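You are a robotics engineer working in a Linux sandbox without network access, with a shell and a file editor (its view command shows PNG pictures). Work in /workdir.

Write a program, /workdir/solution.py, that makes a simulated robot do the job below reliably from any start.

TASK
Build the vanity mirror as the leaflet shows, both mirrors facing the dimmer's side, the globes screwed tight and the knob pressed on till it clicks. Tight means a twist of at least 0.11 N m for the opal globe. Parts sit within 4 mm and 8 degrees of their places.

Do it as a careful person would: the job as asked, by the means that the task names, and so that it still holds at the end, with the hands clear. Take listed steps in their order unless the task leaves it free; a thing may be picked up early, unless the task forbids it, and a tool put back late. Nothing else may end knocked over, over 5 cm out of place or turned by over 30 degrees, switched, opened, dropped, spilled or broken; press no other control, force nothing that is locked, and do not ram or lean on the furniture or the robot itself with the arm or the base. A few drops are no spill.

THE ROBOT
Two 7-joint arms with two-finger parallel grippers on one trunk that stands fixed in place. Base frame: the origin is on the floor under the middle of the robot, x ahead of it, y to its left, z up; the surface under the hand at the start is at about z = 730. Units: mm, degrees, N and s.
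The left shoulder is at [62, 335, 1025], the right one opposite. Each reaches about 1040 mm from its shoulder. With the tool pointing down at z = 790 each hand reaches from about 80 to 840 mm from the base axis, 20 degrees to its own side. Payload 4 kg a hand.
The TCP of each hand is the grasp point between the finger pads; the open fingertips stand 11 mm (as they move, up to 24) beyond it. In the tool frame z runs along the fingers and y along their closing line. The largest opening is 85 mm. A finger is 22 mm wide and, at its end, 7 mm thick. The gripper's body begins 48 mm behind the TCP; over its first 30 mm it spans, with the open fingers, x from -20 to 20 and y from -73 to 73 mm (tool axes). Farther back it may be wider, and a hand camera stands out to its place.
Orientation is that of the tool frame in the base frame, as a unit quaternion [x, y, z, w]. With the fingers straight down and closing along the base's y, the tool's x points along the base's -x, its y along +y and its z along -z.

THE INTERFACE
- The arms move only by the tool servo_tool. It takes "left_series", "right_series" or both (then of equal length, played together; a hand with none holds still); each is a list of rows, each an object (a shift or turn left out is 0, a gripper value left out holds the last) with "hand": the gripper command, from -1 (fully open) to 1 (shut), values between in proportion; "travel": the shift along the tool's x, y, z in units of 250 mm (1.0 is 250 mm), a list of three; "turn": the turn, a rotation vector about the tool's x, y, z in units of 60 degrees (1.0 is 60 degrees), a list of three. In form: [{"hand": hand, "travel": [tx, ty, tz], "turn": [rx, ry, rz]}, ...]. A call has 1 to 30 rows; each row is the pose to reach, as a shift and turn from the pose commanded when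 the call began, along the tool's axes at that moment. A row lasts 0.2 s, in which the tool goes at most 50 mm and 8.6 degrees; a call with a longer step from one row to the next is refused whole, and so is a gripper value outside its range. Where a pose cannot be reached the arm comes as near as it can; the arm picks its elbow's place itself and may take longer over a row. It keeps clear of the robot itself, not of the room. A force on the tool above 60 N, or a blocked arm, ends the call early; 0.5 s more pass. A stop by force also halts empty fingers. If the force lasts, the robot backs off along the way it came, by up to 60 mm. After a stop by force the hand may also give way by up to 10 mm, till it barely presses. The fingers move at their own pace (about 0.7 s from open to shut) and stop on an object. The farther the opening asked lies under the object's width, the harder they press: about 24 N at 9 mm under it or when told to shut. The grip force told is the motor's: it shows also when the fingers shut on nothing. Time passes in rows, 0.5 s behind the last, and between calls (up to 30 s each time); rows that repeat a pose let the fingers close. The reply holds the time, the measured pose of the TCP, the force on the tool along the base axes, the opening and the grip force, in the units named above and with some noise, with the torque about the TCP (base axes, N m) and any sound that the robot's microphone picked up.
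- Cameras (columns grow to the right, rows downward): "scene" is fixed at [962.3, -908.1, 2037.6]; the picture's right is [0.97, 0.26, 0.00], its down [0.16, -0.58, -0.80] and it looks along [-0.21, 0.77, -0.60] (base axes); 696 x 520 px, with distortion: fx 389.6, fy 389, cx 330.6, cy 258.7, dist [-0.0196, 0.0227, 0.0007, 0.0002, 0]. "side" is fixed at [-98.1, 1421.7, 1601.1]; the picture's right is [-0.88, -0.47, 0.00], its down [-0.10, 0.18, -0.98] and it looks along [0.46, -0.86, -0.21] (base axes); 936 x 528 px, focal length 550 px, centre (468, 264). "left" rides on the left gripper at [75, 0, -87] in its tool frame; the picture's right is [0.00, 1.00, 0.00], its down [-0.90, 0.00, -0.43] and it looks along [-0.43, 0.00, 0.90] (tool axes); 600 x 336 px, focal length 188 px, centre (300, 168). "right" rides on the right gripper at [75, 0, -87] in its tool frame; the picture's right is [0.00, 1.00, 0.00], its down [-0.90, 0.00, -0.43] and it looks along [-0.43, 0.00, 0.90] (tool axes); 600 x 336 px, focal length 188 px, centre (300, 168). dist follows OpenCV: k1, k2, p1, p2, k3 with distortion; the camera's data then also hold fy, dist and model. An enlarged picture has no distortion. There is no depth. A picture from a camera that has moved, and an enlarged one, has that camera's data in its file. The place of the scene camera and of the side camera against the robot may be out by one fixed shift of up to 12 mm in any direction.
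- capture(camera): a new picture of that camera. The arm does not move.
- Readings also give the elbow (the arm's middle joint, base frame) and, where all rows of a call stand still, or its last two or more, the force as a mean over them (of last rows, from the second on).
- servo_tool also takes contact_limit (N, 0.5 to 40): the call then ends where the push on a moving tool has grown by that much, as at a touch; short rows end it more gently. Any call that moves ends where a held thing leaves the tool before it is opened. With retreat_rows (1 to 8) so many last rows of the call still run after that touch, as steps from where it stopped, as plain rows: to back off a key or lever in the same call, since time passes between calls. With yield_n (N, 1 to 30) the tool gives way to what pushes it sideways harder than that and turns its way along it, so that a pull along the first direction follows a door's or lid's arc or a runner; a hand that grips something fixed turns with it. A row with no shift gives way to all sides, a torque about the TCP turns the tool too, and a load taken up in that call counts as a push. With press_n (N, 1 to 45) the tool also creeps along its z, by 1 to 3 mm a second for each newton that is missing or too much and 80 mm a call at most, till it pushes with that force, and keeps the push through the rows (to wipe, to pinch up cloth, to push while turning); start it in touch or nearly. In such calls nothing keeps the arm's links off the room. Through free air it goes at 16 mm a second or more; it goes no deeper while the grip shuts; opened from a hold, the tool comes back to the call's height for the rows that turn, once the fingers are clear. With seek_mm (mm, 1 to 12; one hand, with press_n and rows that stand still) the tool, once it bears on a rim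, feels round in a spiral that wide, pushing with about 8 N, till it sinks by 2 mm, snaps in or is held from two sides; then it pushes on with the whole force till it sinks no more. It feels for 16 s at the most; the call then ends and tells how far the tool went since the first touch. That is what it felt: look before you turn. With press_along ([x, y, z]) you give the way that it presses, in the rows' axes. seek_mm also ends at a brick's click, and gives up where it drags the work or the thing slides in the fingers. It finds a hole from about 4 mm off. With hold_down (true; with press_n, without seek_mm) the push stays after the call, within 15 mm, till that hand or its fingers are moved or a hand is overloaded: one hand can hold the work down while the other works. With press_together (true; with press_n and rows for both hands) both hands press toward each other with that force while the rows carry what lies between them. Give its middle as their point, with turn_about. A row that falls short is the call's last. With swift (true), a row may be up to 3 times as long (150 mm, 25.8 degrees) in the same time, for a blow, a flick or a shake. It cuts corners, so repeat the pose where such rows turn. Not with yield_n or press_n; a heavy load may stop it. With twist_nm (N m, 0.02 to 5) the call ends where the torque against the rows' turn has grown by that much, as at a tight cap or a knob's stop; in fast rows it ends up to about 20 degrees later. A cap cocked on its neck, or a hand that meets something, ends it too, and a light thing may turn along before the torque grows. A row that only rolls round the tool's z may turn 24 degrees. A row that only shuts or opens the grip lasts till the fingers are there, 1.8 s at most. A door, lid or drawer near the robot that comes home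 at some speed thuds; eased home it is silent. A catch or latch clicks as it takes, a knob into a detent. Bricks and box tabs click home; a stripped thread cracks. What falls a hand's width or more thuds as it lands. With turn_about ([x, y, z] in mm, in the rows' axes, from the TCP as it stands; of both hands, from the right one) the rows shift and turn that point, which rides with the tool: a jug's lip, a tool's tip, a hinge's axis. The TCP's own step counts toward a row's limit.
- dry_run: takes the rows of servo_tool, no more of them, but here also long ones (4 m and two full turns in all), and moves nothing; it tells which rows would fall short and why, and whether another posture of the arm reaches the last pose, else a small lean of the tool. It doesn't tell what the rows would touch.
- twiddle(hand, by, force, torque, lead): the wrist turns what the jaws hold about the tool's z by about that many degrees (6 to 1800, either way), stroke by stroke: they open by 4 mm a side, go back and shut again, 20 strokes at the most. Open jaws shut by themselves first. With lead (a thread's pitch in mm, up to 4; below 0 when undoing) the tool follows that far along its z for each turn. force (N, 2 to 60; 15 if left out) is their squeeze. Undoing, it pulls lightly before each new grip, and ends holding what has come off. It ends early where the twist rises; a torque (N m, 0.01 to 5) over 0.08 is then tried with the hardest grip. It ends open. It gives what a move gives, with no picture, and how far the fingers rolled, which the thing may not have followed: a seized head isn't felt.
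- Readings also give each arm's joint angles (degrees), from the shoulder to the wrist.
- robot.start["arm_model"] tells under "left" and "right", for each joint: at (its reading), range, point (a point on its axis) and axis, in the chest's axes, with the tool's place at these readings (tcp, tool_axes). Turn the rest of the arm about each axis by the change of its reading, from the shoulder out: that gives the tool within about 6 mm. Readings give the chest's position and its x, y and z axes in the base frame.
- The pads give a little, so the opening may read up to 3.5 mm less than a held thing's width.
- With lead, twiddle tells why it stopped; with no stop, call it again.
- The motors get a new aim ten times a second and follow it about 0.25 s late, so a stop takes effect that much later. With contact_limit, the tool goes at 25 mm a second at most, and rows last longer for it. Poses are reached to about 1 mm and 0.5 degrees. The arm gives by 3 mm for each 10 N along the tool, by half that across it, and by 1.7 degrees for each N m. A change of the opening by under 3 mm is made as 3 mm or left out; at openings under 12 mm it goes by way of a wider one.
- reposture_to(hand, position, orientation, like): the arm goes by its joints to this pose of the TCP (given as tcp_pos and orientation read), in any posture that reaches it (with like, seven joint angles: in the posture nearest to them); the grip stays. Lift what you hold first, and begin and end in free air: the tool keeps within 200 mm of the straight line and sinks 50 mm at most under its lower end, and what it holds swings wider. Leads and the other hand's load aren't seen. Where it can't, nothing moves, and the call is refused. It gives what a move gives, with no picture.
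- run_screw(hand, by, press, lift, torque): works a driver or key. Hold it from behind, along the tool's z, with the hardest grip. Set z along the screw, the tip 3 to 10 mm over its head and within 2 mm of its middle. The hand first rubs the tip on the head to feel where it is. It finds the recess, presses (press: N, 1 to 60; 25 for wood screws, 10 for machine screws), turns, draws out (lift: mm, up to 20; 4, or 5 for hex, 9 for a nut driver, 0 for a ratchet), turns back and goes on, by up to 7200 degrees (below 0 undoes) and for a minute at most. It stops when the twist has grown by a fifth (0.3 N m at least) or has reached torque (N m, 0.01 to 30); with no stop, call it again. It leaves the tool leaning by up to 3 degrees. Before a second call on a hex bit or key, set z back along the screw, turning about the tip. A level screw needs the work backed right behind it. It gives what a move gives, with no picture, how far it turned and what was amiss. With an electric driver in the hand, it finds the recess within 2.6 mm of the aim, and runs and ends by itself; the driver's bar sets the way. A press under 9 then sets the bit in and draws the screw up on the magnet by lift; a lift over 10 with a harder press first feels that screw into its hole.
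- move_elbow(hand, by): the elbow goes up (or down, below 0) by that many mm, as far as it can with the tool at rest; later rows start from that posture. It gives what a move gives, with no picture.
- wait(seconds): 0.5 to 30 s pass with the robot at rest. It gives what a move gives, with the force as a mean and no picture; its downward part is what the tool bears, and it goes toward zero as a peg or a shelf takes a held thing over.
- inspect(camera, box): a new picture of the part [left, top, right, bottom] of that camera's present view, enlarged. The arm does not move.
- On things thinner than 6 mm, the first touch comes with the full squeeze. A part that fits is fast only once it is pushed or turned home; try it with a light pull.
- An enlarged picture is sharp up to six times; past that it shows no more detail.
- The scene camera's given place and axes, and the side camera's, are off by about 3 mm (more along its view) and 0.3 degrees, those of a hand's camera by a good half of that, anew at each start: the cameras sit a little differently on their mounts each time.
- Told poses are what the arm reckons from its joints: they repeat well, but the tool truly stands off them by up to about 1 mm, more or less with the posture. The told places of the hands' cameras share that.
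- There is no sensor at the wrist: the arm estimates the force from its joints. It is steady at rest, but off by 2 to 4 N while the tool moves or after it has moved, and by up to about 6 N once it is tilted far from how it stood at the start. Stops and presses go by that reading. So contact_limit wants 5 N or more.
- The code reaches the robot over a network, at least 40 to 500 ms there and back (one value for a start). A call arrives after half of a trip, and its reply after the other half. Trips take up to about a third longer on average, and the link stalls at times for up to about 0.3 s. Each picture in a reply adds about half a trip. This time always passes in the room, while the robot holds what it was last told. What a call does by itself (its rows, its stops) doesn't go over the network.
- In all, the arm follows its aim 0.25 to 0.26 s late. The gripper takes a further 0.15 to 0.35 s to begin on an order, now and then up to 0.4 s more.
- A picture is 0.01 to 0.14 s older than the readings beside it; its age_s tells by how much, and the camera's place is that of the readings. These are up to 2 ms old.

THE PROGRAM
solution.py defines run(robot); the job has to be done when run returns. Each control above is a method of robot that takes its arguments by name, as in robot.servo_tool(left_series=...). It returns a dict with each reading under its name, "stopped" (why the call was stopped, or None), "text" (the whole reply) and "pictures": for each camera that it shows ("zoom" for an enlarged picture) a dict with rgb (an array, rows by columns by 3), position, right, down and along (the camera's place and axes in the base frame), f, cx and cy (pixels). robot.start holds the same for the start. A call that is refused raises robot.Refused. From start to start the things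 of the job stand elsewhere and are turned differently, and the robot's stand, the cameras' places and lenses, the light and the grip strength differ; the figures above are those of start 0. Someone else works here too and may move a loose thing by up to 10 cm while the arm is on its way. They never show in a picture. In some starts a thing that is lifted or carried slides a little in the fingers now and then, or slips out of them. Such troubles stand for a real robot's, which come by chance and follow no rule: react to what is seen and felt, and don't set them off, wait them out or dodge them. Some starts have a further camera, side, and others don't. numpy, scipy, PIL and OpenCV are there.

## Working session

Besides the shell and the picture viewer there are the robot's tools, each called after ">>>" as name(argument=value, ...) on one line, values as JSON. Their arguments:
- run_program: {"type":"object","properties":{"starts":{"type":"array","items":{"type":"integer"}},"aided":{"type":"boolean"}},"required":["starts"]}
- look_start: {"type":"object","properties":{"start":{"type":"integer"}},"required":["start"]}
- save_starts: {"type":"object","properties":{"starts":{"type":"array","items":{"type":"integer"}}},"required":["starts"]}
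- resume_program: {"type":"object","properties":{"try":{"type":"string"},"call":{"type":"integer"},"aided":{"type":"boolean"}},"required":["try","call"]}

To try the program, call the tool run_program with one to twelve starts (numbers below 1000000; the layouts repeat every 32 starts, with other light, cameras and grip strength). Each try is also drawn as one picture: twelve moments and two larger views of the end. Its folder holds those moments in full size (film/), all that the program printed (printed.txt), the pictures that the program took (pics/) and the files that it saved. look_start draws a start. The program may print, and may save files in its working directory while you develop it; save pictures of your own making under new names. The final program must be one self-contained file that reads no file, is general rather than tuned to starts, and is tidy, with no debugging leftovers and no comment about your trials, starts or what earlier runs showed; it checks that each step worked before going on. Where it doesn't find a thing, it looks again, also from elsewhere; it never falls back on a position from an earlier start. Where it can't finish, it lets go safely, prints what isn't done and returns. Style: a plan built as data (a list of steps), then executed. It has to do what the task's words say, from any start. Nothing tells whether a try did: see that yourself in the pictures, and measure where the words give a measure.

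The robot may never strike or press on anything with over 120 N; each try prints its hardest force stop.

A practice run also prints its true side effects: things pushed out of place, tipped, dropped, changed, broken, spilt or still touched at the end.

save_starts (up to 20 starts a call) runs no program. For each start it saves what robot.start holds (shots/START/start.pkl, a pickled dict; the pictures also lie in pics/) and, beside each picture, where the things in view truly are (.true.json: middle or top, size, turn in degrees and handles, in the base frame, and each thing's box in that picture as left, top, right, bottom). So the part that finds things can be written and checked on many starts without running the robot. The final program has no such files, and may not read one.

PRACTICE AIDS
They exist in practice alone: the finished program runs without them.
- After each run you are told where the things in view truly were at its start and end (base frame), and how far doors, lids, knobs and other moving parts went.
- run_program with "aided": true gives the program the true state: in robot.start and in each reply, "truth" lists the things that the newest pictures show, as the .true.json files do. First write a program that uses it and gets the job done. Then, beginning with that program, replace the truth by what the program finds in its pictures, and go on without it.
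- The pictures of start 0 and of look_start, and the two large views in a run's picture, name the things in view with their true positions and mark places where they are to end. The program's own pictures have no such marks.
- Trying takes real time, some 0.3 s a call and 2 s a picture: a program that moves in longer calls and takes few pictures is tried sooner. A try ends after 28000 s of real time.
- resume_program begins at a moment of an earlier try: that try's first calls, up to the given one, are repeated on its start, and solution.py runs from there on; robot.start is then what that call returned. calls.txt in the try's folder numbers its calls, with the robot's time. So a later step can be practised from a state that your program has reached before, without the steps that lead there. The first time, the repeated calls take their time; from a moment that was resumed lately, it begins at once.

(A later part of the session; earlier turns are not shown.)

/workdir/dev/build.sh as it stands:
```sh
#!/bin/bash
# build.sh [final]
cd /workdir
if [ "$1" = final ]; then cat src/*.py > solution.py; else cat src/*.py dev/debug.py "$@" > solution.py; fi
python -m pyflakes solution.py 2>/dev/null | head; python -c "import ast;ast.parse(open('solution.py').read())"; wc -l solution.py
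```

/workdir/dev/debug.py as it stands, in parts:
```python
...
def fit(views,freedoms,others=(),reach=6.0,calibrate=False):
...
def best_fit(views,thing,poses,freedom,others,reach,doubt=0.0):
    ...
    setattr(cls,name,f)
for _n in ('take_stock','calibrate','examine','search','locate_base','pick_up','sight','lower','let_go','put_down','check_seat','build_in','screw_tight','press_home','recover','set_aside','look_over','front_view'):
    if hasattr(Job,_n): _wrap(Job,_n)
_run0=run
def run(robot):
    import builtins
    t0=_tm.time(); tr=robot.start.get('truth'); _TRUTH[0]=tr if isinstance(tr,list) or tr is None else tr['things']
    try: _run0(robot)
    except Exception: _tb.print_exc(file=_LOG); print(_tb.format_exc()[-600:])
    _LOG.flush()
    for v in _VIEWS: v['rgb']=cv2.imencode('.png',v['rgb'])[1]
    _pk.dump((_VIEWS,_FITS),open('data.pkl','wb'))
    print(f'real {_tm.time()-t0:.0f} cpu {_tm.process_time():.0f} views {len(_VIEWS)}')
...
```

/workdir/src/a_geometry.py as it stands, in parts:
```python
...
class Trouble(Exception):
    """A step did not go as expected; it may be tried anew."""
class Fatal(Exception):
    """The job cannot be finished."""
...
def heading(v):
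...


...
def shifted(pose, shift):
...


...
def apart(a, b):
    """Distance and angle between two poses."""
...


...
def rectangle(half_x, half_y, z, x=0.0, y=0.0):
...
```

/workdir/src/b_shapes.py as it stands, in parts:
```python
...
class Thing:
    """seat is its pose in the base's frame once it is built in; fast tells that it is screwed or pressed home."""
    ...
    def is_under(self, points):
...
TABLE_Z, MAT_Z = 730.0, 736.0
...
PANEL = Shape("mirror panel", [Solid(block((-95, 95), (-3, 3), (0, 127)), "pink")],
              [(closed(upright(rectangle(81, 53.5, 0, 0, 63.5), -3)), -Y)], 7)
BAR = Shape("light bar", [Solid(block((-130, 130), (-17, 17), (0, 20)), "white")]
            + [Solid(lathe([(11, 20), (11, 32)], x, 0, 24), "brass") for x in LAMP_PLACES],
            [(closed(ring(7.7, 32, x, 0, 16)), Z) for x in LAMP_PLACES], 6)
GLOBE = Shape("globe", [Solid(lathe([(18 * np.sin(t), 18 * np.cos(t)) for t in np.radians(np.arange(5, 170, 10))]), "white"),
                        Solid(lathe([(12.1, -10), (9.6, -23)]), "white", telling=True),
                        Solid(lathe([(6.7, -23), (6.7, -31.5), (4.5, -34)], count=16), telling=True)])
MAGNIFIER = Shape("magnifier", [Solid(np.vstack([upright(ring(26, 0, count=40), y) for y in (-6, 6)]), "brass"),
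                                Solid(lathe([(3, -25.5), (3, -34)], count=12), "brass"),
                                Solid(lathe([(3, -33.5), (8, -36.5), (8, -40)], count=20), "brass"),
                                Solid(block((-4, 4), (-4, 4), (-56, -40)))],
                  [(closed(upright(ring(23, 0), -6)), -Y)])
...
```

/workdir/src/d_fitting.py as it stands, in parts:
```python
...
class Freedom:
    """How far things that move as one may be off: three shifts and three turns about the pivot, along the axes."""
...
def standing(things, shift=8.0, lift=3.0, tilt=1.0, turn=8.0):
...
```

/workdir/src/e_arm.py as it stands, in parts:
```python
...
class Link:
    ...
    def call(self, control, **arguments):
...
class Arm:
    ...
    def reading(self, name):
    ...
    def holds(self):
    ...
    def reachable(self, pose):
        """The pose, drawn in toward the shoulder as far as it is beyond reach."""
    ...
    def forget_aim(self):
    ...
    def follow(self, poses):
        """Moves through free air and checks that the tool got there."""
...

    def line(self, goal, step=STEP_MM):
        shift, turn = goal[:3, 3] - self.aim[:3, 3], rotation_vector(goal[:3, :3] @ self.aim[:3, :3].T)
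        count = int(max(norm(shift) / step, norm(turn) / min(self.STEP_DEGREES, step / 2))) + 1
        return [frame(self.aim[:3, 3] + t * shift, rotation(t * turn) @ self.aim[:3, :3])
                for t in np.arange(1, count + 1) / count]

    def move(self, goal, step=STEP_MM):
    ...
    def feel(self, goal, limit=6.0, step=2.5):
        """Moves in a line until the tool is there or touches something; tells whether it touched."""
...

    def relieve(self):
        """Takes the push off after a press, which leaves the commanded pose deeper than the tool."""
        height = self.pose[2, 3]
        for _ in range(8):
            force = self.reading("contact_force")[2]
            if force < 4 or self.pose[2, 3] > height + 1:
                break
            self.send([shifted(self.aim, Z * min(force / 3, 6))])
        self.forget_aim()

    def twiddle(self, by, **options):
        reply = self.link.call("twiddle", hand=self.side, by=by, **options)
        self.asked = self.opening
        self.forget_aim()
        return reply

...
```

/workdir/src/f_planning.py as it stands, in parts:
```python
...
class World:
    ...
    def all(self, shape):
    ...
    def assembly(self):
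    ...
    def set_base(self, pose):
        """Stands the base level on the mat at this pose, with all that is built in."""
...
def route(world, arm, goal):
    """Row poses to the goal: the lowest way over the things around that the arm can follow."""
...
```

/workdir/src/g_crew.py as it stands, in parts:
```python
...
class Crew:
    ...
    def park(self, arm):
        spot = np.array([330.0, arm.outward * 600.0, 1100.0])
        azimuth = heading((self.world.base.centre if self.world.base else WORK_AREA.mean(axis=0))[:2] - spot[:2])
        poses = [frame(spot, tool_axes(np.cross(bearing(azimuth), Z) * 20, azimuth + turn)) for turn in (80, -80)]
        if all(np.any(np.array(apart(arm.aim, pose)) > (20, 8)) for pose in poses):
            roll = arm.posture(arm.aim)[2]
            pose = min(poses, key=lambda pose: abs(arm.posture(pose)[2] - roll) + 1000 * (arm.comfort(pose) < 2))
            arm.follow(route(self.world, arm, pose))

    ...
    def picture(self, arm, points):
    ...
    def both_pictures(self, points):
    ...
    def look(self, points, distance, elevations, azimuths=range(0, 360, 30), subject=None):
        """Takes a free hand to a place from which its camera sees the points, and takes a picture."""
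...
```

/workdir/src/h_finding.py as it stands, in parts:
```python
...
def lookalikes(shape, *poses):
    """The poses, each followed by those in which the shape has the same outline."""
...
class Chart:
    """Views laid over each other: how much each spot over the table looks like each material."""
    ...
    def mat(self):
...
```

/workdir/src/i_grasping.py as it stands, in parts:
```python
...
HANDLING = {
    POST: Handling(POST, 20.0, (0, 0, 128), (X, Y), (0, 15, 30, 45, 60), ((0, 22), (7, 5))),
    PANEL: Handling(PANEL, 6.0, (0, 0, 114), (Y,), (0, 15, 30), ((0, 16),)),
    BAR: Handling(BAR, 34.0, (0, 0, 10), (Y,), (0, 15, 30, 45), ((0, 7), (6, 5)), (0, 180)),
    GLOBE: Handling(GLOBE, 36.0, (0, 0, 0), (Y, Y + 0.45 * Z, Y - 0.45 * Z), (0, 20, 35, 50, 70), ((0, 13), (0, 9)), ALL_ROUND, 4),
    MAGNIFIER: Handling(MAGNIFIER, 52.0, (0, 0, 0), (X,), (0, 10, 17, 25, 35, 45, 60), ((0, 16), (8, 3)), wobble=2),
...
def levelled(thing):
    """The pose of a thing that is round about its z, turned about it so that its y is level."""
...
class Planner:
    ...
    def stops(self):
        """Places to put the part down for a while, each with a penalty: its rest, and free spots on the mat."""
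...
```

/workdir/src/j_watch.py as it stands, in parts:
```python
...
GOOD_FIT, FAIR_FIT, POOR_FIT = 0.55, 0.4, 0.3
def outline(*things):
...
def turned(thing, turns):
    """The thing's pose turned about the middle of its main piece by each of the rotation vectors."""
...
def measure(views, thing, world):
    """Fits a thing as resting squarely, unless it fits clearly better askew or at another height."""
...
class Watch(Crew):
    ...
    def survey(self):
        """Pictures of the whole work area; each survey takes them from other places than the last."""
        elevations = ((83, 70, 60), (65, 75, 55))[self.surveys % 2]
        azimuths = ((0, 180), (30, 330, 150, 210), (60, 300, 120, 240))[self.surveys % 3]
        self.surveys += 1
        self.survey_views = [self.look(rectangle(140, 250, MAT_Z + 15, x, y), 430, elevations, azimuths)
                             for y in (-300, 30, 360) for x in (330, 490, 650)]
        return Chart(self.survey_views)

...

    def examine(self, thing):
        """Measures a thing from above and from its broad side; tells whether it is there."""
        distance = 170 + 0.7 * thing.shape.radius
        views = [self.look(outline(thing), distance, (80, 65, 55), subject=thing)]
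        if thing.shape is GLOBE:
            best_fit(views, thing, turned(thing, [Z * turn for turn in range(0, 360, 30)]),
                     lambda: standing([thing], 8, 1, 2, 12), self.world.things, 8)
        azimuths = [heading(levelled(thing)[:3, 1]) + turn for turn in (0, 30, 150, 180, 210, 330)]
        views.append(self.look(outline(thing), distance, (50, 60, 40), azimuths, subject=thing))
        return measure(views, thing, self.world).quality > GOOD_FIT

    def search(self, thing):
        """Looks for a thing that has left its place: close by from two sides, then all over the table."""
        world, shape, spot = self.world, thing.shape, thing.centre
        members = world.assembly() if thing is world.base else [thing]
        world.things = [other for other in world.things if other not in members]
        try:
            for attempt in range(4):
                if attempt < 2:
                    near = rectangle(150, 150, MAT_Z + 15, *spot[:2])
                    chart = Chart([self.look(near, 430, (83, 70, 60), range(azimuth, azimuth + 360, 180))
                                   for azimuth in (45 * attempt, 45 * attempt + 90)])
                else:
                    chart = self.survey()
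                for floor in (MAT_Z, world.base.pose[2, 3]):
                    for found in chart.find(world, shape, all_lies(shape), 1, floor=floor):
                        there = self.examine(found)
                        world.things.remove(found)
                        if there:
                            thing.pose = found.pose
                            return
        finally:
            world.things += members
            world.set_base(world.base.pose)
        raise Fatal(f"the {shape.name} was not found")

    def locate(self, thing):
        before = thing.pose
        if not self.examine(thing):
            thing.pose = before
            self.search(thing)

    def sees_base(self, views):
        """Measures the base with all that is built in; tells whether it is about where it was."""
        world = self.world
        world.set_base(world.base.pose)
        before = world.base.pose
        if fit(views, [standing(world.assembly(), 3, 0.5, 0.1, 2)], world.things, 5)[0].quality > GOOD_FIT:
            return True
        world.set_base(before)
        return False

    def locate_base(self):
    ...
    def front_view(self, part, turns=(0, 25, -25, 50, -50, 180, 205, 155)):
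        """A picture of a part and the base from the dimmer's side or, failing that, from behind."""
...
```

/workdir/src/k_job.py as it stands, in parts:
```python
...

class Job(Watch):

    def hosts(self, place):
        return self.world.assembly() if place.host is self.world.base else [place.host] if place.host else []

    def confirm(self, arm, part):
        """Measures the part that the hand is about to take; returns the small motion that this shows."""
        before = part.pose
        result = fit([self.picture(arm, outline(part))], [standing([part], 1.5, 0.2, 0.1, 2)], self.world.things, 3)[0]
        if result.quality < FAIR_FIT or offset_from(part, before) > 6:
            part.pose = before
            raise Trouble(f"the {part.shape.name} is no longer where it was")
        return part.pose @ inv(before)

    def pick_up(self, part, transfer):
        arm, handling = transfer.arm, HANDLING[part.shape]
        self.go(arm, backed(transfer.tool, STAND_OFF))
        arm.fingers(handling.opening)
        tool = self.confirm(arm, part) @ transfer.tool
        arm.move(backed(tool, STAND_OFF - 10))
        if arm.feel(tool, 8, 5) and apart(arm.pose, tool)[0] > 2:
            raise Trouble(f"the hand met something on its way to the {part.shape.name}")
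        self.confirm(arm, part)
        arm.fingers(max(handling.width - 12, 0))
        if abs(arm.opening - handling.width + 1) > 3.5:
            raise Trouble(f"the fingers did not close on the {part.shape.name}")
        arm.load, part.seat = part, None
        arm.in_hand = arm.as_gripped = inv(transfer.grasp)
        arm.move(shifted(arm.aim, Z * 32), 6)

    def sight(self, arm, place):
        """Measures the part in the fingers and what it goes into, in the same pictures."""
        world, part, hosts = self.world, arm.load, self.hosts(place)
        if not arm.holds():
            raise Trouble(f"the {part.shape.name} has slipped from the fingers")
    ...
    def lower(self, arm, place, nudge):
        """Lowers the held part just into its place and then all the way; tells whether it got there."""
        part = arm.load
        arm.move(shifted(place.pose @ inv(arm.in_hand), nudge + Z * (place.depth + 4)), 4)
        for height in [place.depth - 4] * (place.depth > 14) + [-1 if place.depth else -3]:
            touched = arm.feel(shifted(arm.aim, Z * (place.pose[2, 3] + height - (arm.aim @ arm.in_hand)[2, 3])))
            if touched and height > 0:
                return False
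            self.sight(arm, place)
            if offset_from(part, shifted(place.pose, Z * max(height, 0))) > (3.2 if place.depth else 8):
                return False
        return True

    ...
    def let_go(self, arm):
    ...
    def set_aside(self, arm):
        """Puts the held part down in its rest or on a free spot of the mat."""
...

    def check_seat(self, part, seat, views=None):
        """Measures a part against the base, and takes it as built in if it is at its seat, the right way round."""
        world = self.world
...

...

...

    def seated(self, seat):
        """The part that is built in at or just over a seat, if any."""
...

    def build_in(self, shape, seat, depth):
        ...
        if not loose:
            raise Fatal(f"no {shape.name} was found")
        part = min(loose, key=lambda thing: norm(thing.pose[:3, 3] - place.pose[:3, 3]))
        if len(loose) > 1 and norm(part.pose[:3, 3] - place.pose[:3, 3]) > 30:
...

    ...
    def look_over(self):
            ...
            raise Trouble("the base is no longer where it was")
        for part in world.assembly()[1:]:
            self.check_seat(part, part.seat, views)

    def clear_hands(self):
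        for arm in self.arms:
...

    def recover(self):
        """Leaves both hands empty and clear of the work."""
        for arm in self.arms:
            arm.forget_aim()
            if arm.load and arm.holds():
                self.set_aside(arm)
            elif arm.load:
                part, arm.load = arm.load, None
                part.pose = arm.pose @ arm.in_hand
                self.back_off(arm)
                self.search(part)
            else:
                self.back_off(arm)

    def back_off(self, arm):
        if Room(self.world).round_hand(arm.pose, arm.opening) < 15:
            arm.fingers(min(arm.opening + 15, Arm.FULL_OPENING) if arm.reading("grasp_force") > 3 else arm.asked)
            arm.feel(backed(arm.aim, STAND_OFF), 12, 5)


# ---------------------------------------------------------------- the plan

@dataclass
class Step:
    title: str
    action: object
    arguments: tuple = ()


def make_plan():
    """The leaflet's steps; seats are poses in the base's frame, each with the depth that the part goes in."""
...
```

View /workdir/pics/m1.png

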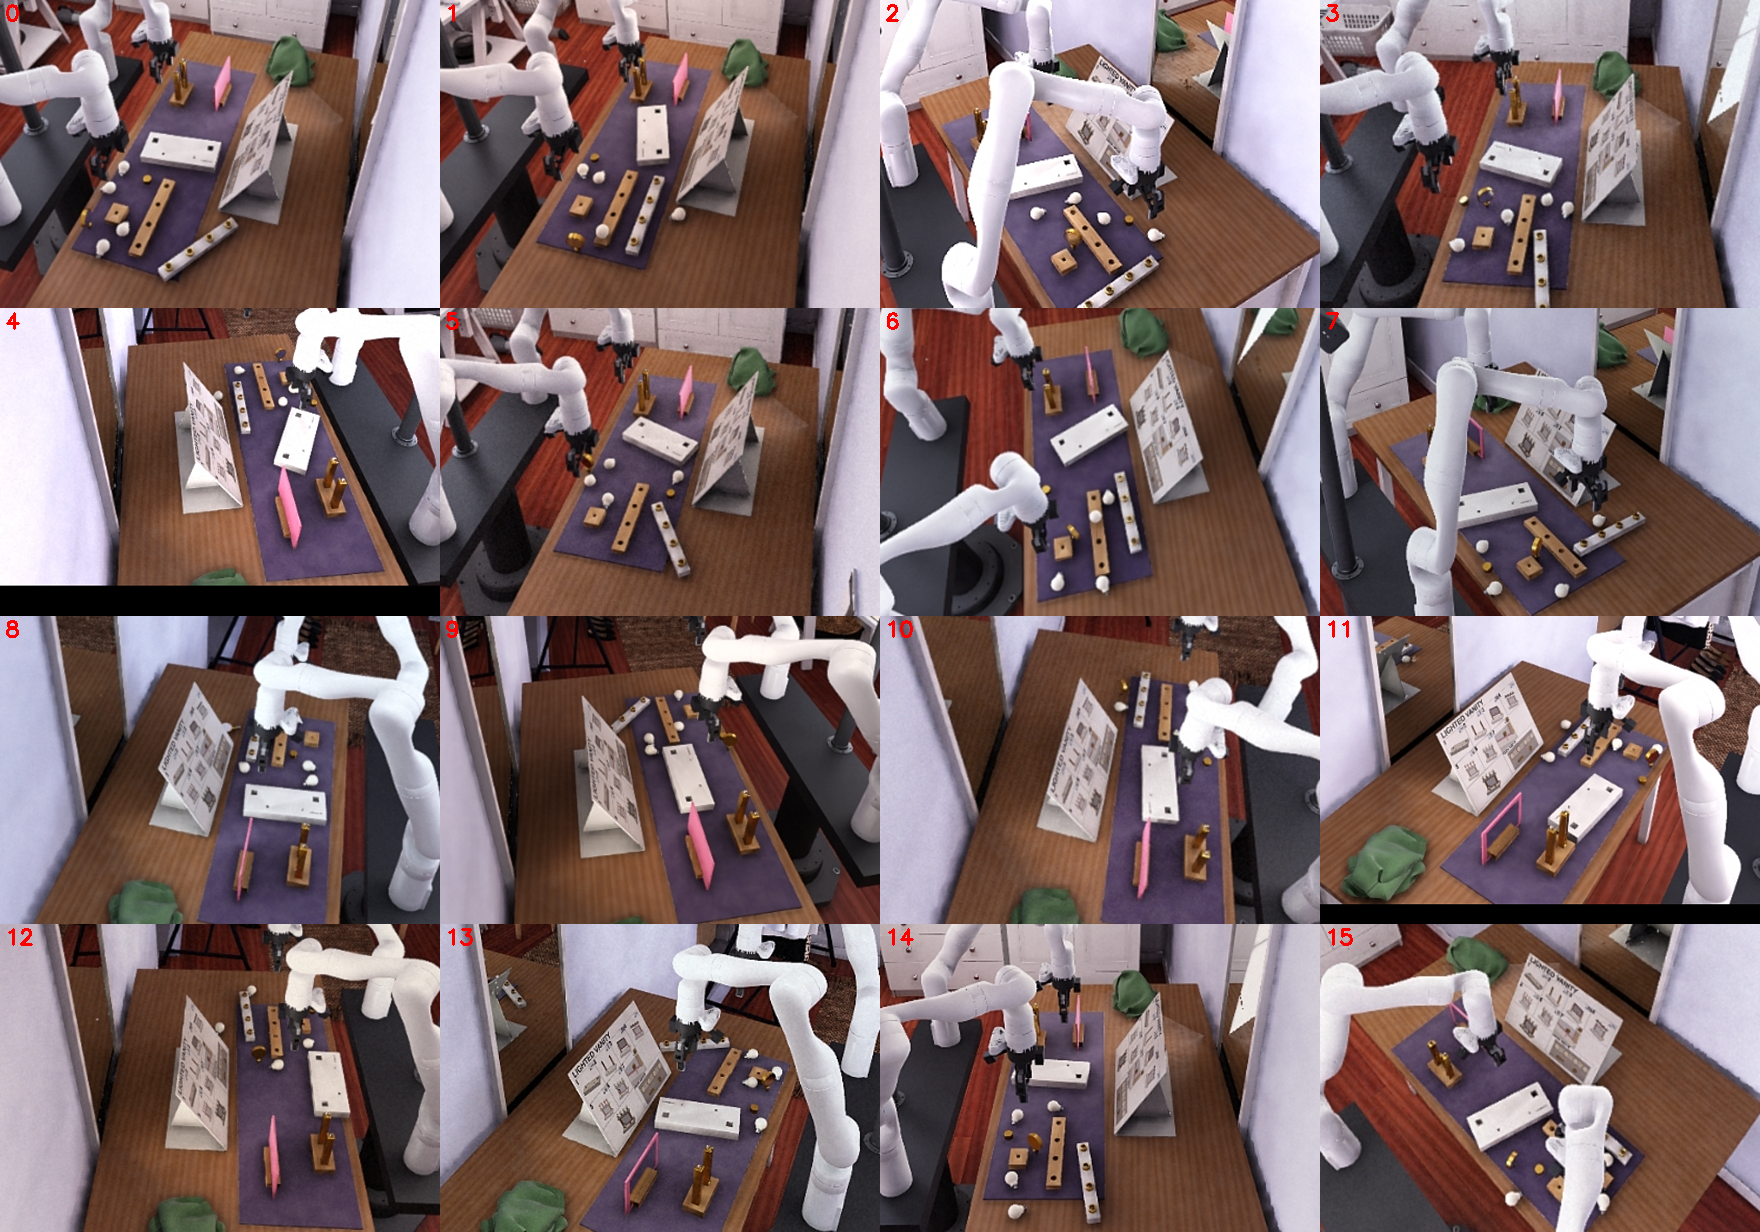

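```bash
cd /workdir && python - <<'E'
import re
def sub(f,a,b,n=1):
    s=open(f).read(); assert s.count(a)>=1,(f,a); assert n!=1 or s.count(a)==1,(f,a,s.count(a)); open(f,'w').write(s.replace(a,b))
def cut(f,a,b,new):
    s=open(f).read(); i=s.index(a); j=s.index(b,i) if b else len(s); open(f,'w').write(s[:i]+new+s[j:])
f='src/e_arm.py'
cut(f,'    def relieve(self):','    def twiddle','')
sub(f,'''    def line(self, goal, step=STEP_MM):''','''    def raise_elbow(self):
        """Left to itself the elbow sags sideways, until the shoulder's joints run into their stops."""
        if abs(self.reading("joint angles")[2]) > 30:
            with suppress(Trouble):
                self.link.call("move_elbow", hand=self.side, by=200)

    def travel(self, poses):
        """Follows a long way in stages, keeping the elbow up."""
        for stage in np.array_split(poses, len(poses) // 16 + 1):
            self.raise_elbow()
            self.follow(stage)
        self.raise_elbow()

    def line(self, goal, step=STEP_MM):''')
f='src/g_crew.py'
sub(f,'arm.follow(route(','arm.travel(route(',2)
f='src/j_watch.py'
cut(f,'        self.survey_views = [self.look(','        return Chart(self.survey_views)','''        self.survey_views = []
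        for y in (-300, 30, 360):
            self.survey_views += [self.look(rectangle(140, 250, MAT_Z + 15, x, y), 430, elevations, azimuths) for x in (330, 490, 650)]
            arm = next(arm for arm in self.arms if arm.camera is self.survey_views[-1].source)
            self.survey_views.append(self.picture(arm, rectangle(110, 250, MAT_Z + 15, 810, y)))
''')
cut(f,'    def examine(self, thing):','    def search(','''    def close_views(self, thing):
        """Pictures of a thing from above and from its broad side."""
        distance = 170 + 0.7 * thing.shape.radius
        views = [self.look(outline(thing), distance, (80, 65, 55), subject=thing)]
        if thing.shape is GLOBE and thing.seat is None:
            best_fit(views, thing, turned(thing, [Z * turn for turn in range(0, 360, 30)]),
                     lambda: standing([thing], 8, 1, 2, 12), self.world.things, 8)
        azimuths = [heading(levelled(thing)[:3, 1]) + turn for turn in (0, 30, 150, 180, 210, 330)]
        return views + [self.look(outline(thing), distance, (50, 60, 40), azimuths, subject=thing)]

    def examine(self, thing):
        """Measures a thing from close by; tells whether it is there."""
        return measure(self.close_views(thing), thing, self.world).quality > GOOD_FIT

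''')
cut(f,'    def locate(self, thing):','    def sees_base','''    def locate(self, thing, *elsewhere):
        """Finds a thing where it is thought to be, at one of the other poses or by a search."""
        for pose in (before := thing.pose, *elsewhere):
            thing.pose = pose
            if self.examine(thing):
                return
        thing.pose = before
        self.search(thing)

''')
f='src/k_job.py'
sub(f,'''        arm.move(shifted(arm.aim, Z * 32), 6)
''','''        arm.move(shifted(arm.aim, Z * 32), 6)
        if self.world.base.is_under(part.centre) and not self.sees_base(self.both_pictures(outline(self.world.base))):
            arm.feel(shifted(arm.aim, -Z * 32))
            self.let_go(arm)
            raise Trouble(f"the base came up with the {part.shape.name}")
''')
cut(f,'    def check_seat(','    def seated(','''    def sits_at(self, part, seat, views):
        """Measures a part against the base; tells whether it is at the seat, the right way round."""
        world = self.world
        world.set_base(world.base.pose)
        part.pose = world.base.pose @ seat

        def resting():
            return Freedom([part], (2, 2, 2, 1, 1, 0.3), np.eye(3), part.pose[:3, 3])

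        best_fit(views, part, lookalikes(part.shape, part.pose), resting, world.things, 4, 0.15)
        others = standing([thing for thing in world.assembly() if thing is not part], 1, 0.5, 0.1, 0.5)
        quality = fit(views, [resting(), others], world.things, 3)[0].quality
        distance, turn = apart(part.pose, world.base.pose @ seat)
        return quality > FAIR_FIT and distance < 3.5 and (turn < 7 or part.shape in (GLOBE, BAR) and turn < 10)

    def check_seat(self, part, seat):
        """Takes a part as built in if it is seen at its seat, at once or from closer by."""
        world = self.world
        seat = min(seat @ HANDLING[part.shape].symmetries, key=lambda pose: apart(world.base.pose @ pose, part.pose)[1])
        views = self.both_pictures(outline(part, *world.all(BAR) * (part.shape is GLOBE) or [world.base]))
        views += [self.front_view(part)] if part.shape in (PANEL, MAGNIFIER) else []
        if not self.sits_at(part, seat, views):
            part.pose = world.base.pose @ seat
            if not self.sits_at(part, seat, views + self.close_views(part)):
                raise Trouble(f"the {part.shape.name} is not seen at its place")
        part.seat = seat

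''')
sub(f,' and (turn < 7 or part.shape in (GLOBE, BAR) and turn < 10)',' and turn < 7')
sub(f,'''            raise Fatal(f"no {shape.name} was found")
''','''            loose = [Thing(shape, world.mat.pose)]
            self.search(loose[0])
''')
sub(f,'''        for part in world.assembly()[1:]:
            self.check_seat(part, part.seat, views)
''','''        for part in world.assembly()[1:]:
            if not self.sits_at(part, part.seat, views):
                self.check_seat(part, part.seat)
''')
cut(f,'    def recover(self):','    def back_off(','''    def recover(self):
        """Leaves both hands empty and clear of the work."""
        for arm in sorted(self.arms, key=lambda arm: arm.load is not None):
            arm.forget_aim()
            if arm.load is None:
                self.back_off(arm)
            elif arm.holds():
                arm.move(arm.reachable(shifted(arm.aim, Z * np.clip(1000 - arm.aim[2, 3], 40, 160))), 10)
                self.locate_base()
                self.set_aside(arm)
            else:
                part, arm.load = arm.load, None
                self.back_off(arm)
                part.pose, *elsewhere = self.whereabouts
                self.locate(part, *elsewhere)

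    def give_up(self):
        """Puts down what is held, if need be right where it is, and takes the hands away."""
        with suppress(Trouble, Fatal):
            self.recover()
        for arm in self.arms:
            with suppress(Trouble):
                if arm.load:
                    arm.feel(shifted(arm.aim, Z * (TABLE_Z - arm.aim[2, 3])), 6, 5)
                    self.let_go(arm)
                self.park(arm)

''')
sub(f,'''        arm.load, part.seat = part, None
''','''        arm.load, part.seat, self.whereabouts = part, None, [part.pose]
''')
sub(f,'''        self.sight(arm, place)
        height = place.depth + 35
''','''        self.sight(arm, place)
        height, self.whereabouts = place.depth + 35, [place.pose]
''')
sub(f,'''class Job(Watch):

''','''class Job(Watch):
    """Takes parts to their places; whereabouts are the poses where the part in hand would be if it had slipped."""

    whereabouts = ()

''')
cut(f,'def run(robot):',None,'''def perform(job, step, tries=5):
    """Carries a step out, clearing up and beginning it anew after each trouble."""
    for attempt in range(tries):
        try:
            if attempt:
                job.recover()
            return step.action(job, *step.arguments)
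        except Trouble as trouble:
            print(f"{step.title}: {trouble}")
    raise Fatal(f"could not {step.title}")


def run(robot):
    job, pending = Job(robot), make_plan()
    try:
        while pending:
            perform(job, pending[0])
            pending.pop(0)
    except Fatal as reason:
        job.give_up()
        print(f"Stopped: {reason}. Not done: " + "; ".join(step.title for step in pending))
    else:
        print("The vanity mirror is built.")
''')
E
sed -i "s/'look_over','front_view'/'look_over','front_view','close_views'/" dev/debug.py; dev/build.sh
```

```text
1950 solution.py
```

>>> run_program(starts=[1,3,4,5,6,7,8,9], aided=true)

```text
start 1: the program ran to its end; ended at 1445 s after 625 calls; force stops 0; side effects: none; picture: runs/017_start1/film.png
truly, at the start (base frame, mm): vanity mirror base middle [582.0, 162.0, 756.0], turned -69.0 degrees; grooved post middle [457.0, 408.0, 822.0], turned -89.0 degrees; grooved post middle [458.0, 338.0, 822.0], turned -179.0 degrees; mirror panel middle [612.0, 425.0, 804.0], turned -89.0 degrees; light bar middle [670.0, -144.0, 752.0], turned -89.0 degrees; round magnifier middle [520.0, -303.0, 777.0], turned 7.0 degrees; opal globe middle [410.0, -57.0, 750.0], turned -115.0 degrees; opal globe middle [475.0, -61.0, 750.0], turned 36.0 degrees; opal globe middle [576.0, -251.0, 769.0], turned -60.0 degrees; opal globe middle [764.0, -127.0, 744.0], turned 147.0 degrees; dimmer knob middle [421.0, 8.0, 745.0], turned 14.0 degrees; purple work mat middle [546.0, 144.0, 733.0], turned -89.0 degrees; oak magnifier rest middle [466.0, -177.0, 747.0], turned -89.0 degrees; oak post rest middle [458.0, 373.0, 748.0], turned -89.0 degrees; oak globe rest middle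 [575.0, -146.0, 745.0], turned -89.0 degrees; oak mirror rest middle [612.0, 425.0, 747.0], turned -89.0 degrees
truly, at the end (base frame, mm): vanity mirror base middle [582.0, 162.0, 756.0], turned -69.0 degrees; grooved post middle [567.0, 263.0, 825.0], turned -69.0 degrees; grooved post middle [638.0, 76.0, 825.0], turned 111.0 degrees; mirror panel middle [602.0, 170.0, 829.0], turned -69.0 degrees; light bar middle [553.0, -334.0, 752.0], turned 124.0 degrees; round magnifier middle [477.0, -345.0, 737.0], turned -71.0 degrees; opal globe middle [599.0, -346.0, 751.0], turned -56.0 degrees; opal globe middle [576.0, -111.0, 769.0], turned -82.0 degrees; opal globe middle [637.0, -404.0, 748.0], turned -57.0 degrees; opal globe middle [764.0, -127.0, 744.0], turned 147.0 degrees; dimmer knob middle [421.0, 8.0, 745.0], turned 14.0 degrees; oak post rest middle [457.0, 373.0, 748.0], turned -89.0 degrees
set globe 3 in its socket: the base is no longer where it was
set globe 3 in its socket: the right hand did not get through: it fell short
set globe 3 in its socket: the right hand did not get through: it fell short
set globe 3 in its socket: the base is no longer where it was
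set globe 3 in its socket: the base is no longer where it was
Stopped: could not set globe 3 in its socket. Not done: set globe 3 in its socket; screw globe 3 tight; set globe 4 in its socket; screw globe 4 tight; stand the magnifier in the base; set the knob on its shaft; press the knob on till it clicks; look the work over; take the hands away
real 627 cpu 100 views 252

start 3: the program ran to its end; ended at 424 s after 292 calls; force stops 0; side effects: none; picture: runs/017_start3/film.png
truly, at the start (base frame, mm): vanity mirror base middle [575.0, 36.0, 756.0], turned 164.0 degrees; grooved post middle [514.0, 328.0, 822.0], turned -90.0 degrees; grooved post middle [514.0, 258.0, 822.0], turned 180.0 degrees; mirror panel middle [669.0, 343.0, 804.0], turned -90.0 degrees; light bar middle [697.0, -353.0, 752.0], turned -80.0 degrees; round magnifier middle [497.0, -139.0, 777.0], turned 33.0 degrees; opal globe middle [441.0, -284.0, 750.0], turned 136.0 degrees; opal globe middle [571.0, -185.0, 750.0], turned -132.0 degrees; opal globe middle [749.0, -145.0, 750.0], turned -53.0 degrees; opal globe middle [683.0, -105.0, 750.0], turned 138.0 degrees; dimmer knob middle [421.0, -126.0, 743.0], turned -114.0 degrees; purple work mat middle [599.0, 63.0, 733.0], turned -90.0 degrees; oak magnifier rest middle [514.0, -257.0, 747.0], turned -90.0 degrees; oak post rest middle [514.0, 293.0, 748.0], turned -90.0 degrees; oak globe rest middle [624.0, -227.0, 745.0], turned -90.0 degrees; oak mirror rest middle [669.0, 343.0, 747.0], turned -90.0 degrees
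truly, at the end (base frame, mm): vanity mirror base middle [575.0, 36.0, 756.0], turned 164.0 degrees; grooved post middle [472.0, 42.0, 825.0], turned -16.0 degrees; grooved post middle [665.0, -12.0, 825.0], turned 165.0 degrees; mirror panel middle [568.0, 15.0, 829.0], turned 164.0 degrees; light bar middle [568.0, 15.0, 910.0], turned -16.0 degrees; round magnifier middle [497.0, -139.0, 777.0], turned 33.0 degrees; opal globe middle [669.0, -14.0, 947.0], turned 127.0 degrees; opal globe middle [571.0, -185.0, 750.0], turned -132.0 degrees; opal globe middle [749.0, -145.0, 750.0], turned -53.0 degrees; opal globe middle [683.0, -105.0, 750.0], turned 138.0 degrees; dimmer knob middle [421.0, -126.0, 743.0], turned -114.0 degrees
find the parts: not found: magnifier
screw globe 1 tight: no hand gets at the globe
screw globe 1 tight: no hand gets at the globe
screw globe 1 tight: no hand gets at the globe
screw globe 1 tight: no hand gets at the globe
screw globe 1 tight: no hand gets at the globe
Stopped: could not screw globe 1 tight. Not done: screw globe 1 tight; set globe 2 in its socket; screw globe 2 tight; set globe 3 in its socket; screw globe 3 tight; set globe 4 in its socket; screw globe 4 tight; stand the magnifier in the base; set the knob on its shaft; press the knob on till it clicks; look the work over; take the hands away
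real 238 cpu 44 views 129

start 4: the program ran to its end; ended at 676 s after 350 calls; force stops 0; side effects: none; picture: runs/017_start4/film.png
truly, at the start (base frame, mm): vanity mirror base middle [343.0, -33.0, 756.0], turned -120.0 degrees; grooved post middle [313.0, 234.0, 822.0], turned -92.0 degrees; grooved post middle [310.0, 164.0, 822.0], turned 178.0 degrees; mirror panel middle [468.0, 243.0, 804.0], turned -92.0 degrees; light bar middle [518.0, -218.0, 752.0], turned 87.0 degrees; round magnifier middle [290.0, -466.0, 777.0], turned -166.0 degrees; opal globe middle [276.0, -279.0, 750.0], turned 161.0 degrees; opal globe middle [344.0, -223.0, 750.0], turned -113.0 degrees; opal globe middle [483.0, -420.0, 750.0], turned -177.0 degrees; opal globe middle [608.0, -283.0, 744.0], turned -45.0 degrees; dimmer knob middle [224.0, -199.0, 745.0], turned 60.0 degrees; purple work mat middle [388.0, -34.0, 733.0], turned -92.0 degrees; oak post rest middle [311.0, 199.0, 748.0], turned -92.0 degrees; oak globe rest middle [403.0, -325.0, 745.0], turned -92.0 degrees; oak magnifier rest middle [292.0, -351.0, 747.0], turned -92.0 degrees; vanity mirror leaflet middle [690.0, -20.0, 863.0], turned -90.0 degrees
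truly, at the end (base frame, mm): vanity mirror base middle [343.0, -33.0, 756.0], turned -120.0 degrees; grooved post middle [312.0, -130.0, 825.0], turned 60.0 degrees; grooved post middle [413.0, 43.0, 825.0], turned -120.0 degrees; mirror panel middle [363.0, -43.0, 829.0], turned -120.0 degrees; light bar middle [363.0, -43.0, 910.0], turned -120.0 degrees; round magnifier middle [290.0, -466.0, 777.0], turned -166.0 degrees; opal globe middle [276.0, -281.0, 750.0], turned -179.0 degrees; opal globe middle [346.0, -224.0, 750.0], turned -93.0 degrees; opal globe middle [415.0, 48.0, 941.0], turned -64.0 degrees; opal globe middle [608.0, -283.0, 744.0], turned -45.0 degrees; dimmer knob middle [224.0, -199.0, 745.0], turned 60.0 degrees; oak magnifier rest middle [292.0, -351.0, 747.0], turned -92.0 degrees
stand the first post in the base: the left hand did not get through: stopped in row 5 (left hand): the held thing left the tool; the commanded pose is now the measured one
set globe 2 in its socket: no free way for the right hand
set globe 2 in its socket: no free way for the right hand
set globe 2 in its socket: no free way for the right hand
set globe 2 in its socket: no free way for the right hand
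set globe 2 in its socket: no free way for the right hand
Stopped: could not set globe 2 in its socket. Not done: set globe 2 in its socket; screw globe 2 tight; set globe 3 in its socket; screw globe 3 tight; set globe 4 in its socket; screw globe 4 tight; stand the magnifier in the base; set the knob on its shaft; press the knob on till it clicks; look the work over; take the hands away
real 336 cpu 61 views 151

start 5: the program ran to its end; ended at 323 s after 159 calls; force stops 0; side effects: vanity post1 on the floor; picture: runs/017_start5/film.png
truly, at the start (base frame, mm): vanity mirror base middle [621.0, 181.0, 756.0], turned -21.0 degrees; grooved post middle [510.0, 395.0, 822.0], turned -90.0 degrees; grooved post middle [510.0, 325.0, 822.0], turned 180.0 degrees; mirror panel middle [665.0, 410.0, 804.0], turned -90.0 degrees; light bar middle [757.0, -210.0, 752.0], turned -57.0 degrees; round magnifier middle [414.0, 0.0, 771.0], turned -22.0 degrees; opal globe middle [724.0, 20.0, 750.0], turned -110.0 degrees; opal globe middle [481.0, 39.0, 750.0], turned 80.0 degrees; opal globe middle [440.0, -47.0, 750.0], turned 102.0 degrees; opal globe middle [527.0, -122.0, 750.0], turned -87.0 degrees; dimmer knob middle [719.0, -47.0, 745.0], turned 36.0 degrees; oak magnifier rest middle [510.0, -190.0, 747.0], turned -90.0 degrees; oak globe rest middle [620.0, -160.0, 745.0], turned -90.0 degrees; oak post rest middle [510.0, 360.0, 748.0], turned -90.0 degrees; purple work mat middle [595.0, 130.0, 733.0], turned -90.0 degrees; oak mirror rest middle [665.0, 410.0, 747.0], turned -90.0 degrees
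truly, at the end (base frame, mm): vanity mirror base middle [621.0, 181.0, 756.0], turned -21.0 degrees; grooved post middle [190.0, 359.0, 10.0], turned -10.0 degrees; grooved post middle [510.0, 325.0, 822.0], turned -180.0 degrees; mirror panel middle [665.0, 410.0, 804.0], turned -90.0 degrees; light bar middle [757.0, -210.0, 752.0], turned -57.0 degrees; round magnifier middle [414.0, 0.0, 771.0], turned -22.0 degrees; opal globe middle [724.0, 20.0, 750.0], turned -110.0 degrees; opal globe middle [481.0, 39.0, 750.0], turned 80.0 degrees; opal globe middle [440.0, -47.0, 750.0], turned 102.0 degrees; opal globe middle [527.0, -122.0, 750.0], turned -87.0 degrees; dimmer knob middle [719.0, -47.0, 745.0], turned 36.0 degrees
stand the first post in the base: the left hand did not get through: stopped in row 5 (left hand): the held thing left the tool; the commanded pose is now the measured one
Stopped: the post was not found. Not done: stand the first post in the base; stand the second post in the base; slide the mirror panel between the posts; lay the light bar on the posts; set globe 1 in its socket; screw globe 1 tight; set globe 2 in its socket; screw globe 2 tight; set globe 3 in its socket; screw globe 3 tight; set globe 4 in its socket; screw globe 4 tight; stand the magnifier in the base; set the knob on its shaft; press the knob on till it clicks; look the work over; take the hands away
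real 161 cpu 39 views 54

start 6: the program ran to its end; ended at 565 s after 345 calls; force stops 0; side effects: vanity globe1 on the floor; picture: runs/017_start6/film.png
truly, at the start (base frame, mm): vanity mirror base middle [625.0, 193.0, 756.0], turned 24.0 degrees; grooved post middle [498.0, 402.0, 822.0], turned -89.0 degrees; grooved post middle [499.0, 332.0, 822.0], turned -179.0 degrees; mirror panel middle [653.0, 419.0, 804.0], turned -89.0 degrees; light bar middle [718.0, -106.0, 752.0], turned 94.0 degrees; round magnifier middle [544.0, -155.0, 777.0], turned -53.0 degrees; opal globe middle [662.0, -50.0, 750.0], turned 31.0 degrees; opal globe middle [616.0, -116.0, 769.0], turned -89.0 degrees; opal globe middle [618.0, -311.0, 750.0], turned -140.0 degrees; opal globe middle [488.0, -273.0, 750.0], turned 13.0 degrees; dimmer knob middle [461.0, 14.0, 745.0], turned -172.0 degrees; oak magnifier rest middle [507.0, -183.0, 747.0], turned -89.0 degrees; oak globe rest middle [616.0, -151.0, 745.0], turned -89.0 degrees; oak post rest middle [498.0, 367.0, 748.0], turned -89.0 degrees; purple work mat middle [587.0, 138.0, 733.0], turned -89.0 degrees; oak mirror rest middle [653.0, 419.0, 747.0], turned -89.0 degrees
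truly, at the end (base frame, mm): vanity mirror base middle [625.0, 193.0, 756.0], turned 24.0 degrees; grooved post middle [525.0, 172.0, 825.0], turned 25.0 degrees; grooved post middle [707.0, 254.0, 825.0], turned -156.0 degrees; mirror panel middle [616.0, 214.0, 829.0], turned 24.0 degrees; light bar middle [616.0, 214.0, 910.0], turned 24.0 degrees; round magnifier middle [544.0, -155.0, 777.0], turned -53.0 degrees; opal globe middle [318.0, 96.0, 19.0], turned 23.0 degrees; opal globe middle [613.0, -116.0, 769.0], turned -88.0 degrees; opal globe middle [618.0, -311.0, 750.0], turned -140.0 degrees; opal globe middle [488.0, -273.0, 750.0], turned 13.0 degrees; dimmer knob middle [461.0, 14.0, 745.0], turned -172.0 degrees
set globe 1 in its socket: the hand met something on its way to the globe
set globe 1 in its socket: the fingers did not close on the globe
set globe 1 in its socket: the globe is not seen at its place
set globe 1 in its socket: no camera could be brought to the spot
set globe 1 in its socket: the globe is not seen well in the fingers
Stopped: could not set globe 1 in its socket. Not done: set globe 1 in its socket; screw globe 1 tight; set globe 2 in its socket; screw globe 2 tight; set globe 3 in its socket; screw globe 3 tight; set globe 4 in its socket; screw globe 4 tight; stand the magnifier in the base; set the knob on its shaft; press the knob on till it clicks; look the work over; take the hands away
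real 303 cpu 62 views 153

start 7: the program ran to its end; ended at 1469 s after 610 calls; force stops 0; side effects: none; picture: runs/017_start7/film.png
truly, at the start (base frame, mm): vanity mirror base middle [424.0, -24.0, 756.0], turned -17.0 degrees; grooved post middle [370.0, 283.0, 822.0], turned -90.0 degrees; grooved post middle [370.0, 213.0, 822.0], turned -180.0 degrees; mirror panel middle [525.0, 298.0, 804.0], turned -90.0 degrees; light bar middle [651.0, -330.0, 751.0], turned -180.0 degrees; round magnifier middle [411.0, -281.0, 777.0], turned -146.0 degrees; opal globe middle [401.0, -421.0, 750.0], turned -36.0 degrees; opal globe middle [662.0, -267.0, 744.0], turned -47.0 degrees; opal globe middle [306.0, -154.0, 750.0], turned 86.0 degrees; opal globe middle [246.0, -305.0, 744.0], turned 166.0 degrees; dimmer knob middle [276.0, -228.0, 742.0], turned 102.0 degrees; oak magnifier rest middle [371.0, -302.0, 747.0], turned -90.0 degrees; oak globe rest middle [481.0, -272.0, 745.0], turned -90.0 degrees; purple work mat middle [456.0, 18.0, 733.0], turned -90.0 degrees; oak post rest middle [370.0, 248.0, 748.0], turned -90.0 degrees; vanity mirror leaflet middle [740.0, 43.0, 863.0], turned -90.0 degrees
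truly, at the end (base frame, mm): vanity mirror base middle [424.0, -24.0, 756.0], turned -17.0 degrees; grooved post middle [526.0, -33.0, 825.0], turned 163.0 degrees; grooved post middle [334.0, 26.0, 825.0], turned -17.0 degrees; mirror panel middle [430.0, -3.0, 829.0], turned -17.0 degrees; light bar middle [429.0, -3.0, 910.0], turned -17.0 degrees; round magnifier middle [362.0, -36.0, 791.0], turned -18.0 degrees; opal globe middle [463.0, -13.0, 941.0], turned 138.0 degrees; opal globe middle [530.0, -34.0, 941.0], turned 33.0 degrees; opal globe middle [396.0, 7.0, 941.0], turned 83.0 degrees; opal globe middle [329.0, 27.0, 941.0], turned -31.0 degrees; dimmer knob middle [468.0, -69.0, 775.0], turned -5.0 degrees
The vanity mirror is built.
real 675 cpu 103 views 266

start 8: the program ran to its end; ended at 845 s after 555 calls; force stops 0; side effects: none; picture: runs/017_start8/film.png
truly, at the start (base frame, mm): vanity mirror base middle [428.0, 103.0, 756.0], turned -174.0 degrees; grooved post middle [358.0, 355.0, 822.0], turned -89.0 degrees; grooved post middle [359.0, 285.0, 822.0], turned -179.0 degrees; mirror panel middle [513.0, 372.0, 804.0], turned -89.0 degrees; light bar middle [571.0, -197.0, 752.0], turned -89.0 degrees; round magnifier middle [676.0, -220.0, 737.0], turned -72.0 degrees; opal globe middle [360.0, -87.0, 750.0], turned -152.0 degrees; opal globe middle [354.0, -18.0, 750.0], turned 54.0 degrees; opal globe middle [587.0, -27.0, 750.0], turned 4.0 degrees; opal globe middle [432.0, -325.0, 750.0], turned 95.0 degrees; dimmer knob middle [424.0, -135.0, 745.0], turned -69.0 degrees; oak globe rest middle [476.0, -198.0, 745.0], turned -89.0 degrees; oak magnifier rest middle [367.0, -230.0, 747.0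], turned -89.0 degrees; oak mirror rest middle [513.0, 372.0, 747.0], turned -89.0 degrees; purple work mat middle [447.0, 91.0, 733.0], turned -89.0 degrees; oak post rest middle [358.0, 320.0, 748.0], turned -89.0 degrees
truly, at the end (base frame, mm): vanity mirror base middle [428.0, 103.0, 756.0], turned -174.0 degrees; grooved post middle [331.0, 70.0, 825.0], turned 6.0 degrees; grooved post middle [530.0, 93.0, 825.0], turned -174.0 degrees; mirror panel middle [430.0, 81.0, 829.0], turned -174.0 degrees; light bar middle [336.0, -483.0, 749.0], turned -97.0 degrees; round magnifier middle [676.0, -220.0, 737.0], turned -72.0 degrees; opal globe middle [360.0, -87.0, 750.0], turned -152.0 degrees; opal globe middle [354.0, -18.0, 750.0], turned 54.0 degrees; opal globe middle [322.0, -588.0, 783.0], turned 170.0 degrees; opal globe middle [432.0, -325.0, 750.0], turned 95.0 degrees; dimmer knob middle [424.0, -135.0, 745.0], turned -69.0 degrees
set globe 1 in its socket: the base is no longer where it was
set globe 1 in its socket: the globe has slid too far in the fingers
set globe 1 in its socket: the globe cannot be put there as it sits in the fingers
set globe 1 in its socket: the globe cannot be put there as it sits in the fingers
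set globe 1 in its socket: the globe cannot be put there as it sits in the fingers
Stopped: could not set globe 1 in its socket. Not done: set globe 1 in its socket; screw globe 1 tight; set globe 2 in its socket; screw globe 2 tight; set globe 3 in its socket; screw globe 3 tight; set globe 4 in its socket; screw globe 4 tight; stand the magnifier in the base; set the knob on its shaft; press the knob on till it clicks; look the work over; take the hands away
real 457 cpu 87 views 241

start 9: the program ran to its end; ended at 996 s after 471 calls; force stops 0; side effects: none; picture: runs/017_start9/film.png
truly, at the start (base frame, mm): vanity mirror base middle [558.0, 56.0, 756.0], turned -91.0 degrees; grooved post middle [453.0, 324.0, 822.0], turned -91.0 degrees; grooved post middle [452.0, 254.0, 822.0], turned 179.0 degrees; mirror panel middle [609.0, 336.0, 804.0], turned -91.0 degrees; light bar middle [705.0, -270.0, 752.0], turned 41.0 degrees; round magnifier middle [366.0, -47.0, 777.0], turned -17.0 degrees; opal globe middle [649.0, -77.0, 750.0], turned -132.0 degrees; opal globe middle [518.0, -188.0, 750.0], turned -58.0 degrees; opal globe middle [467.0, -362.0, 750.0], turned 17.0 degrees; opal globe middle [646.0, -129.0, 750.0], turned 47.0 degrees; dimmer knob middle [363.0, -108.0, 745.0], turned -166.0 degrees; purple work mat middle [533.0, 57.0, 733.0], turned -91.0 degrees; oak post rest middle [453.0, 289.0, 748.0], turned -91.0 degrees; oak magnifier rest middle [442.0, -261.0, 747.0], turned -91.0 degrees; vanity mirror leaflet middle [844.0, 74.0, 863.0], turned -92.0 degrees; oak globe rest middle [553.0, -233.0, 745.0], turned -91.0 degrees
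truly, at the end (base frame, mm): vanity mirror base middle [558.0, 56.0, 756.0], turned -91.0 degrees; grooved post middle [582.0, 156.0, 825.0], turned -91.0 degrees; grooved post middle [579.0, -44.0, 825.0], turned 89.0 degrees; mirror panel middle [580.0, 55.0, 829.0], turned -91.0 degrees; light bar middle [580.0, 56.0, 910.0], turned -91.0 degrees; round magnifier middle [366.0, -47.0, 777.0], turned -17.0 degrees; opal globe middle [580.0, 21.0, 941.0], turned -91.0 degrees; opal globe middle [519.0, -188.0, 750.0], turned -55.0 degrees; opal globe middle [582.0, 161.0, 941.0], turned -103.0 degrees; opal globe middle [581.0, 91.0, 941.0], turned -122.0 degrees; dimmer knob middle [363.0, -108.0, 745.0], turned -166.0 degrees
set globe 3 in its socket: no free way for the left hand
set globe 4 in its socket: no grasp takes the globe to its place
set globe 4 in its socket: no grasp takes the globe to its place
set globe 4 in its socket: no grasp takes the globe to its place
set globe 4 in its socket: no grasp takes the globe to its place
set globe 4 in its socket: no grasp takes the globe to its place
Stopped: could not set globe 4 in its socket. Not done: set globe 4 in its socket; screw globe 4 tight; stand the magnifier in the base; set the knob on its shaft; press the knob on till it clicks; look the work over; take the hands away
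real 469 cpu 79 views 195
```

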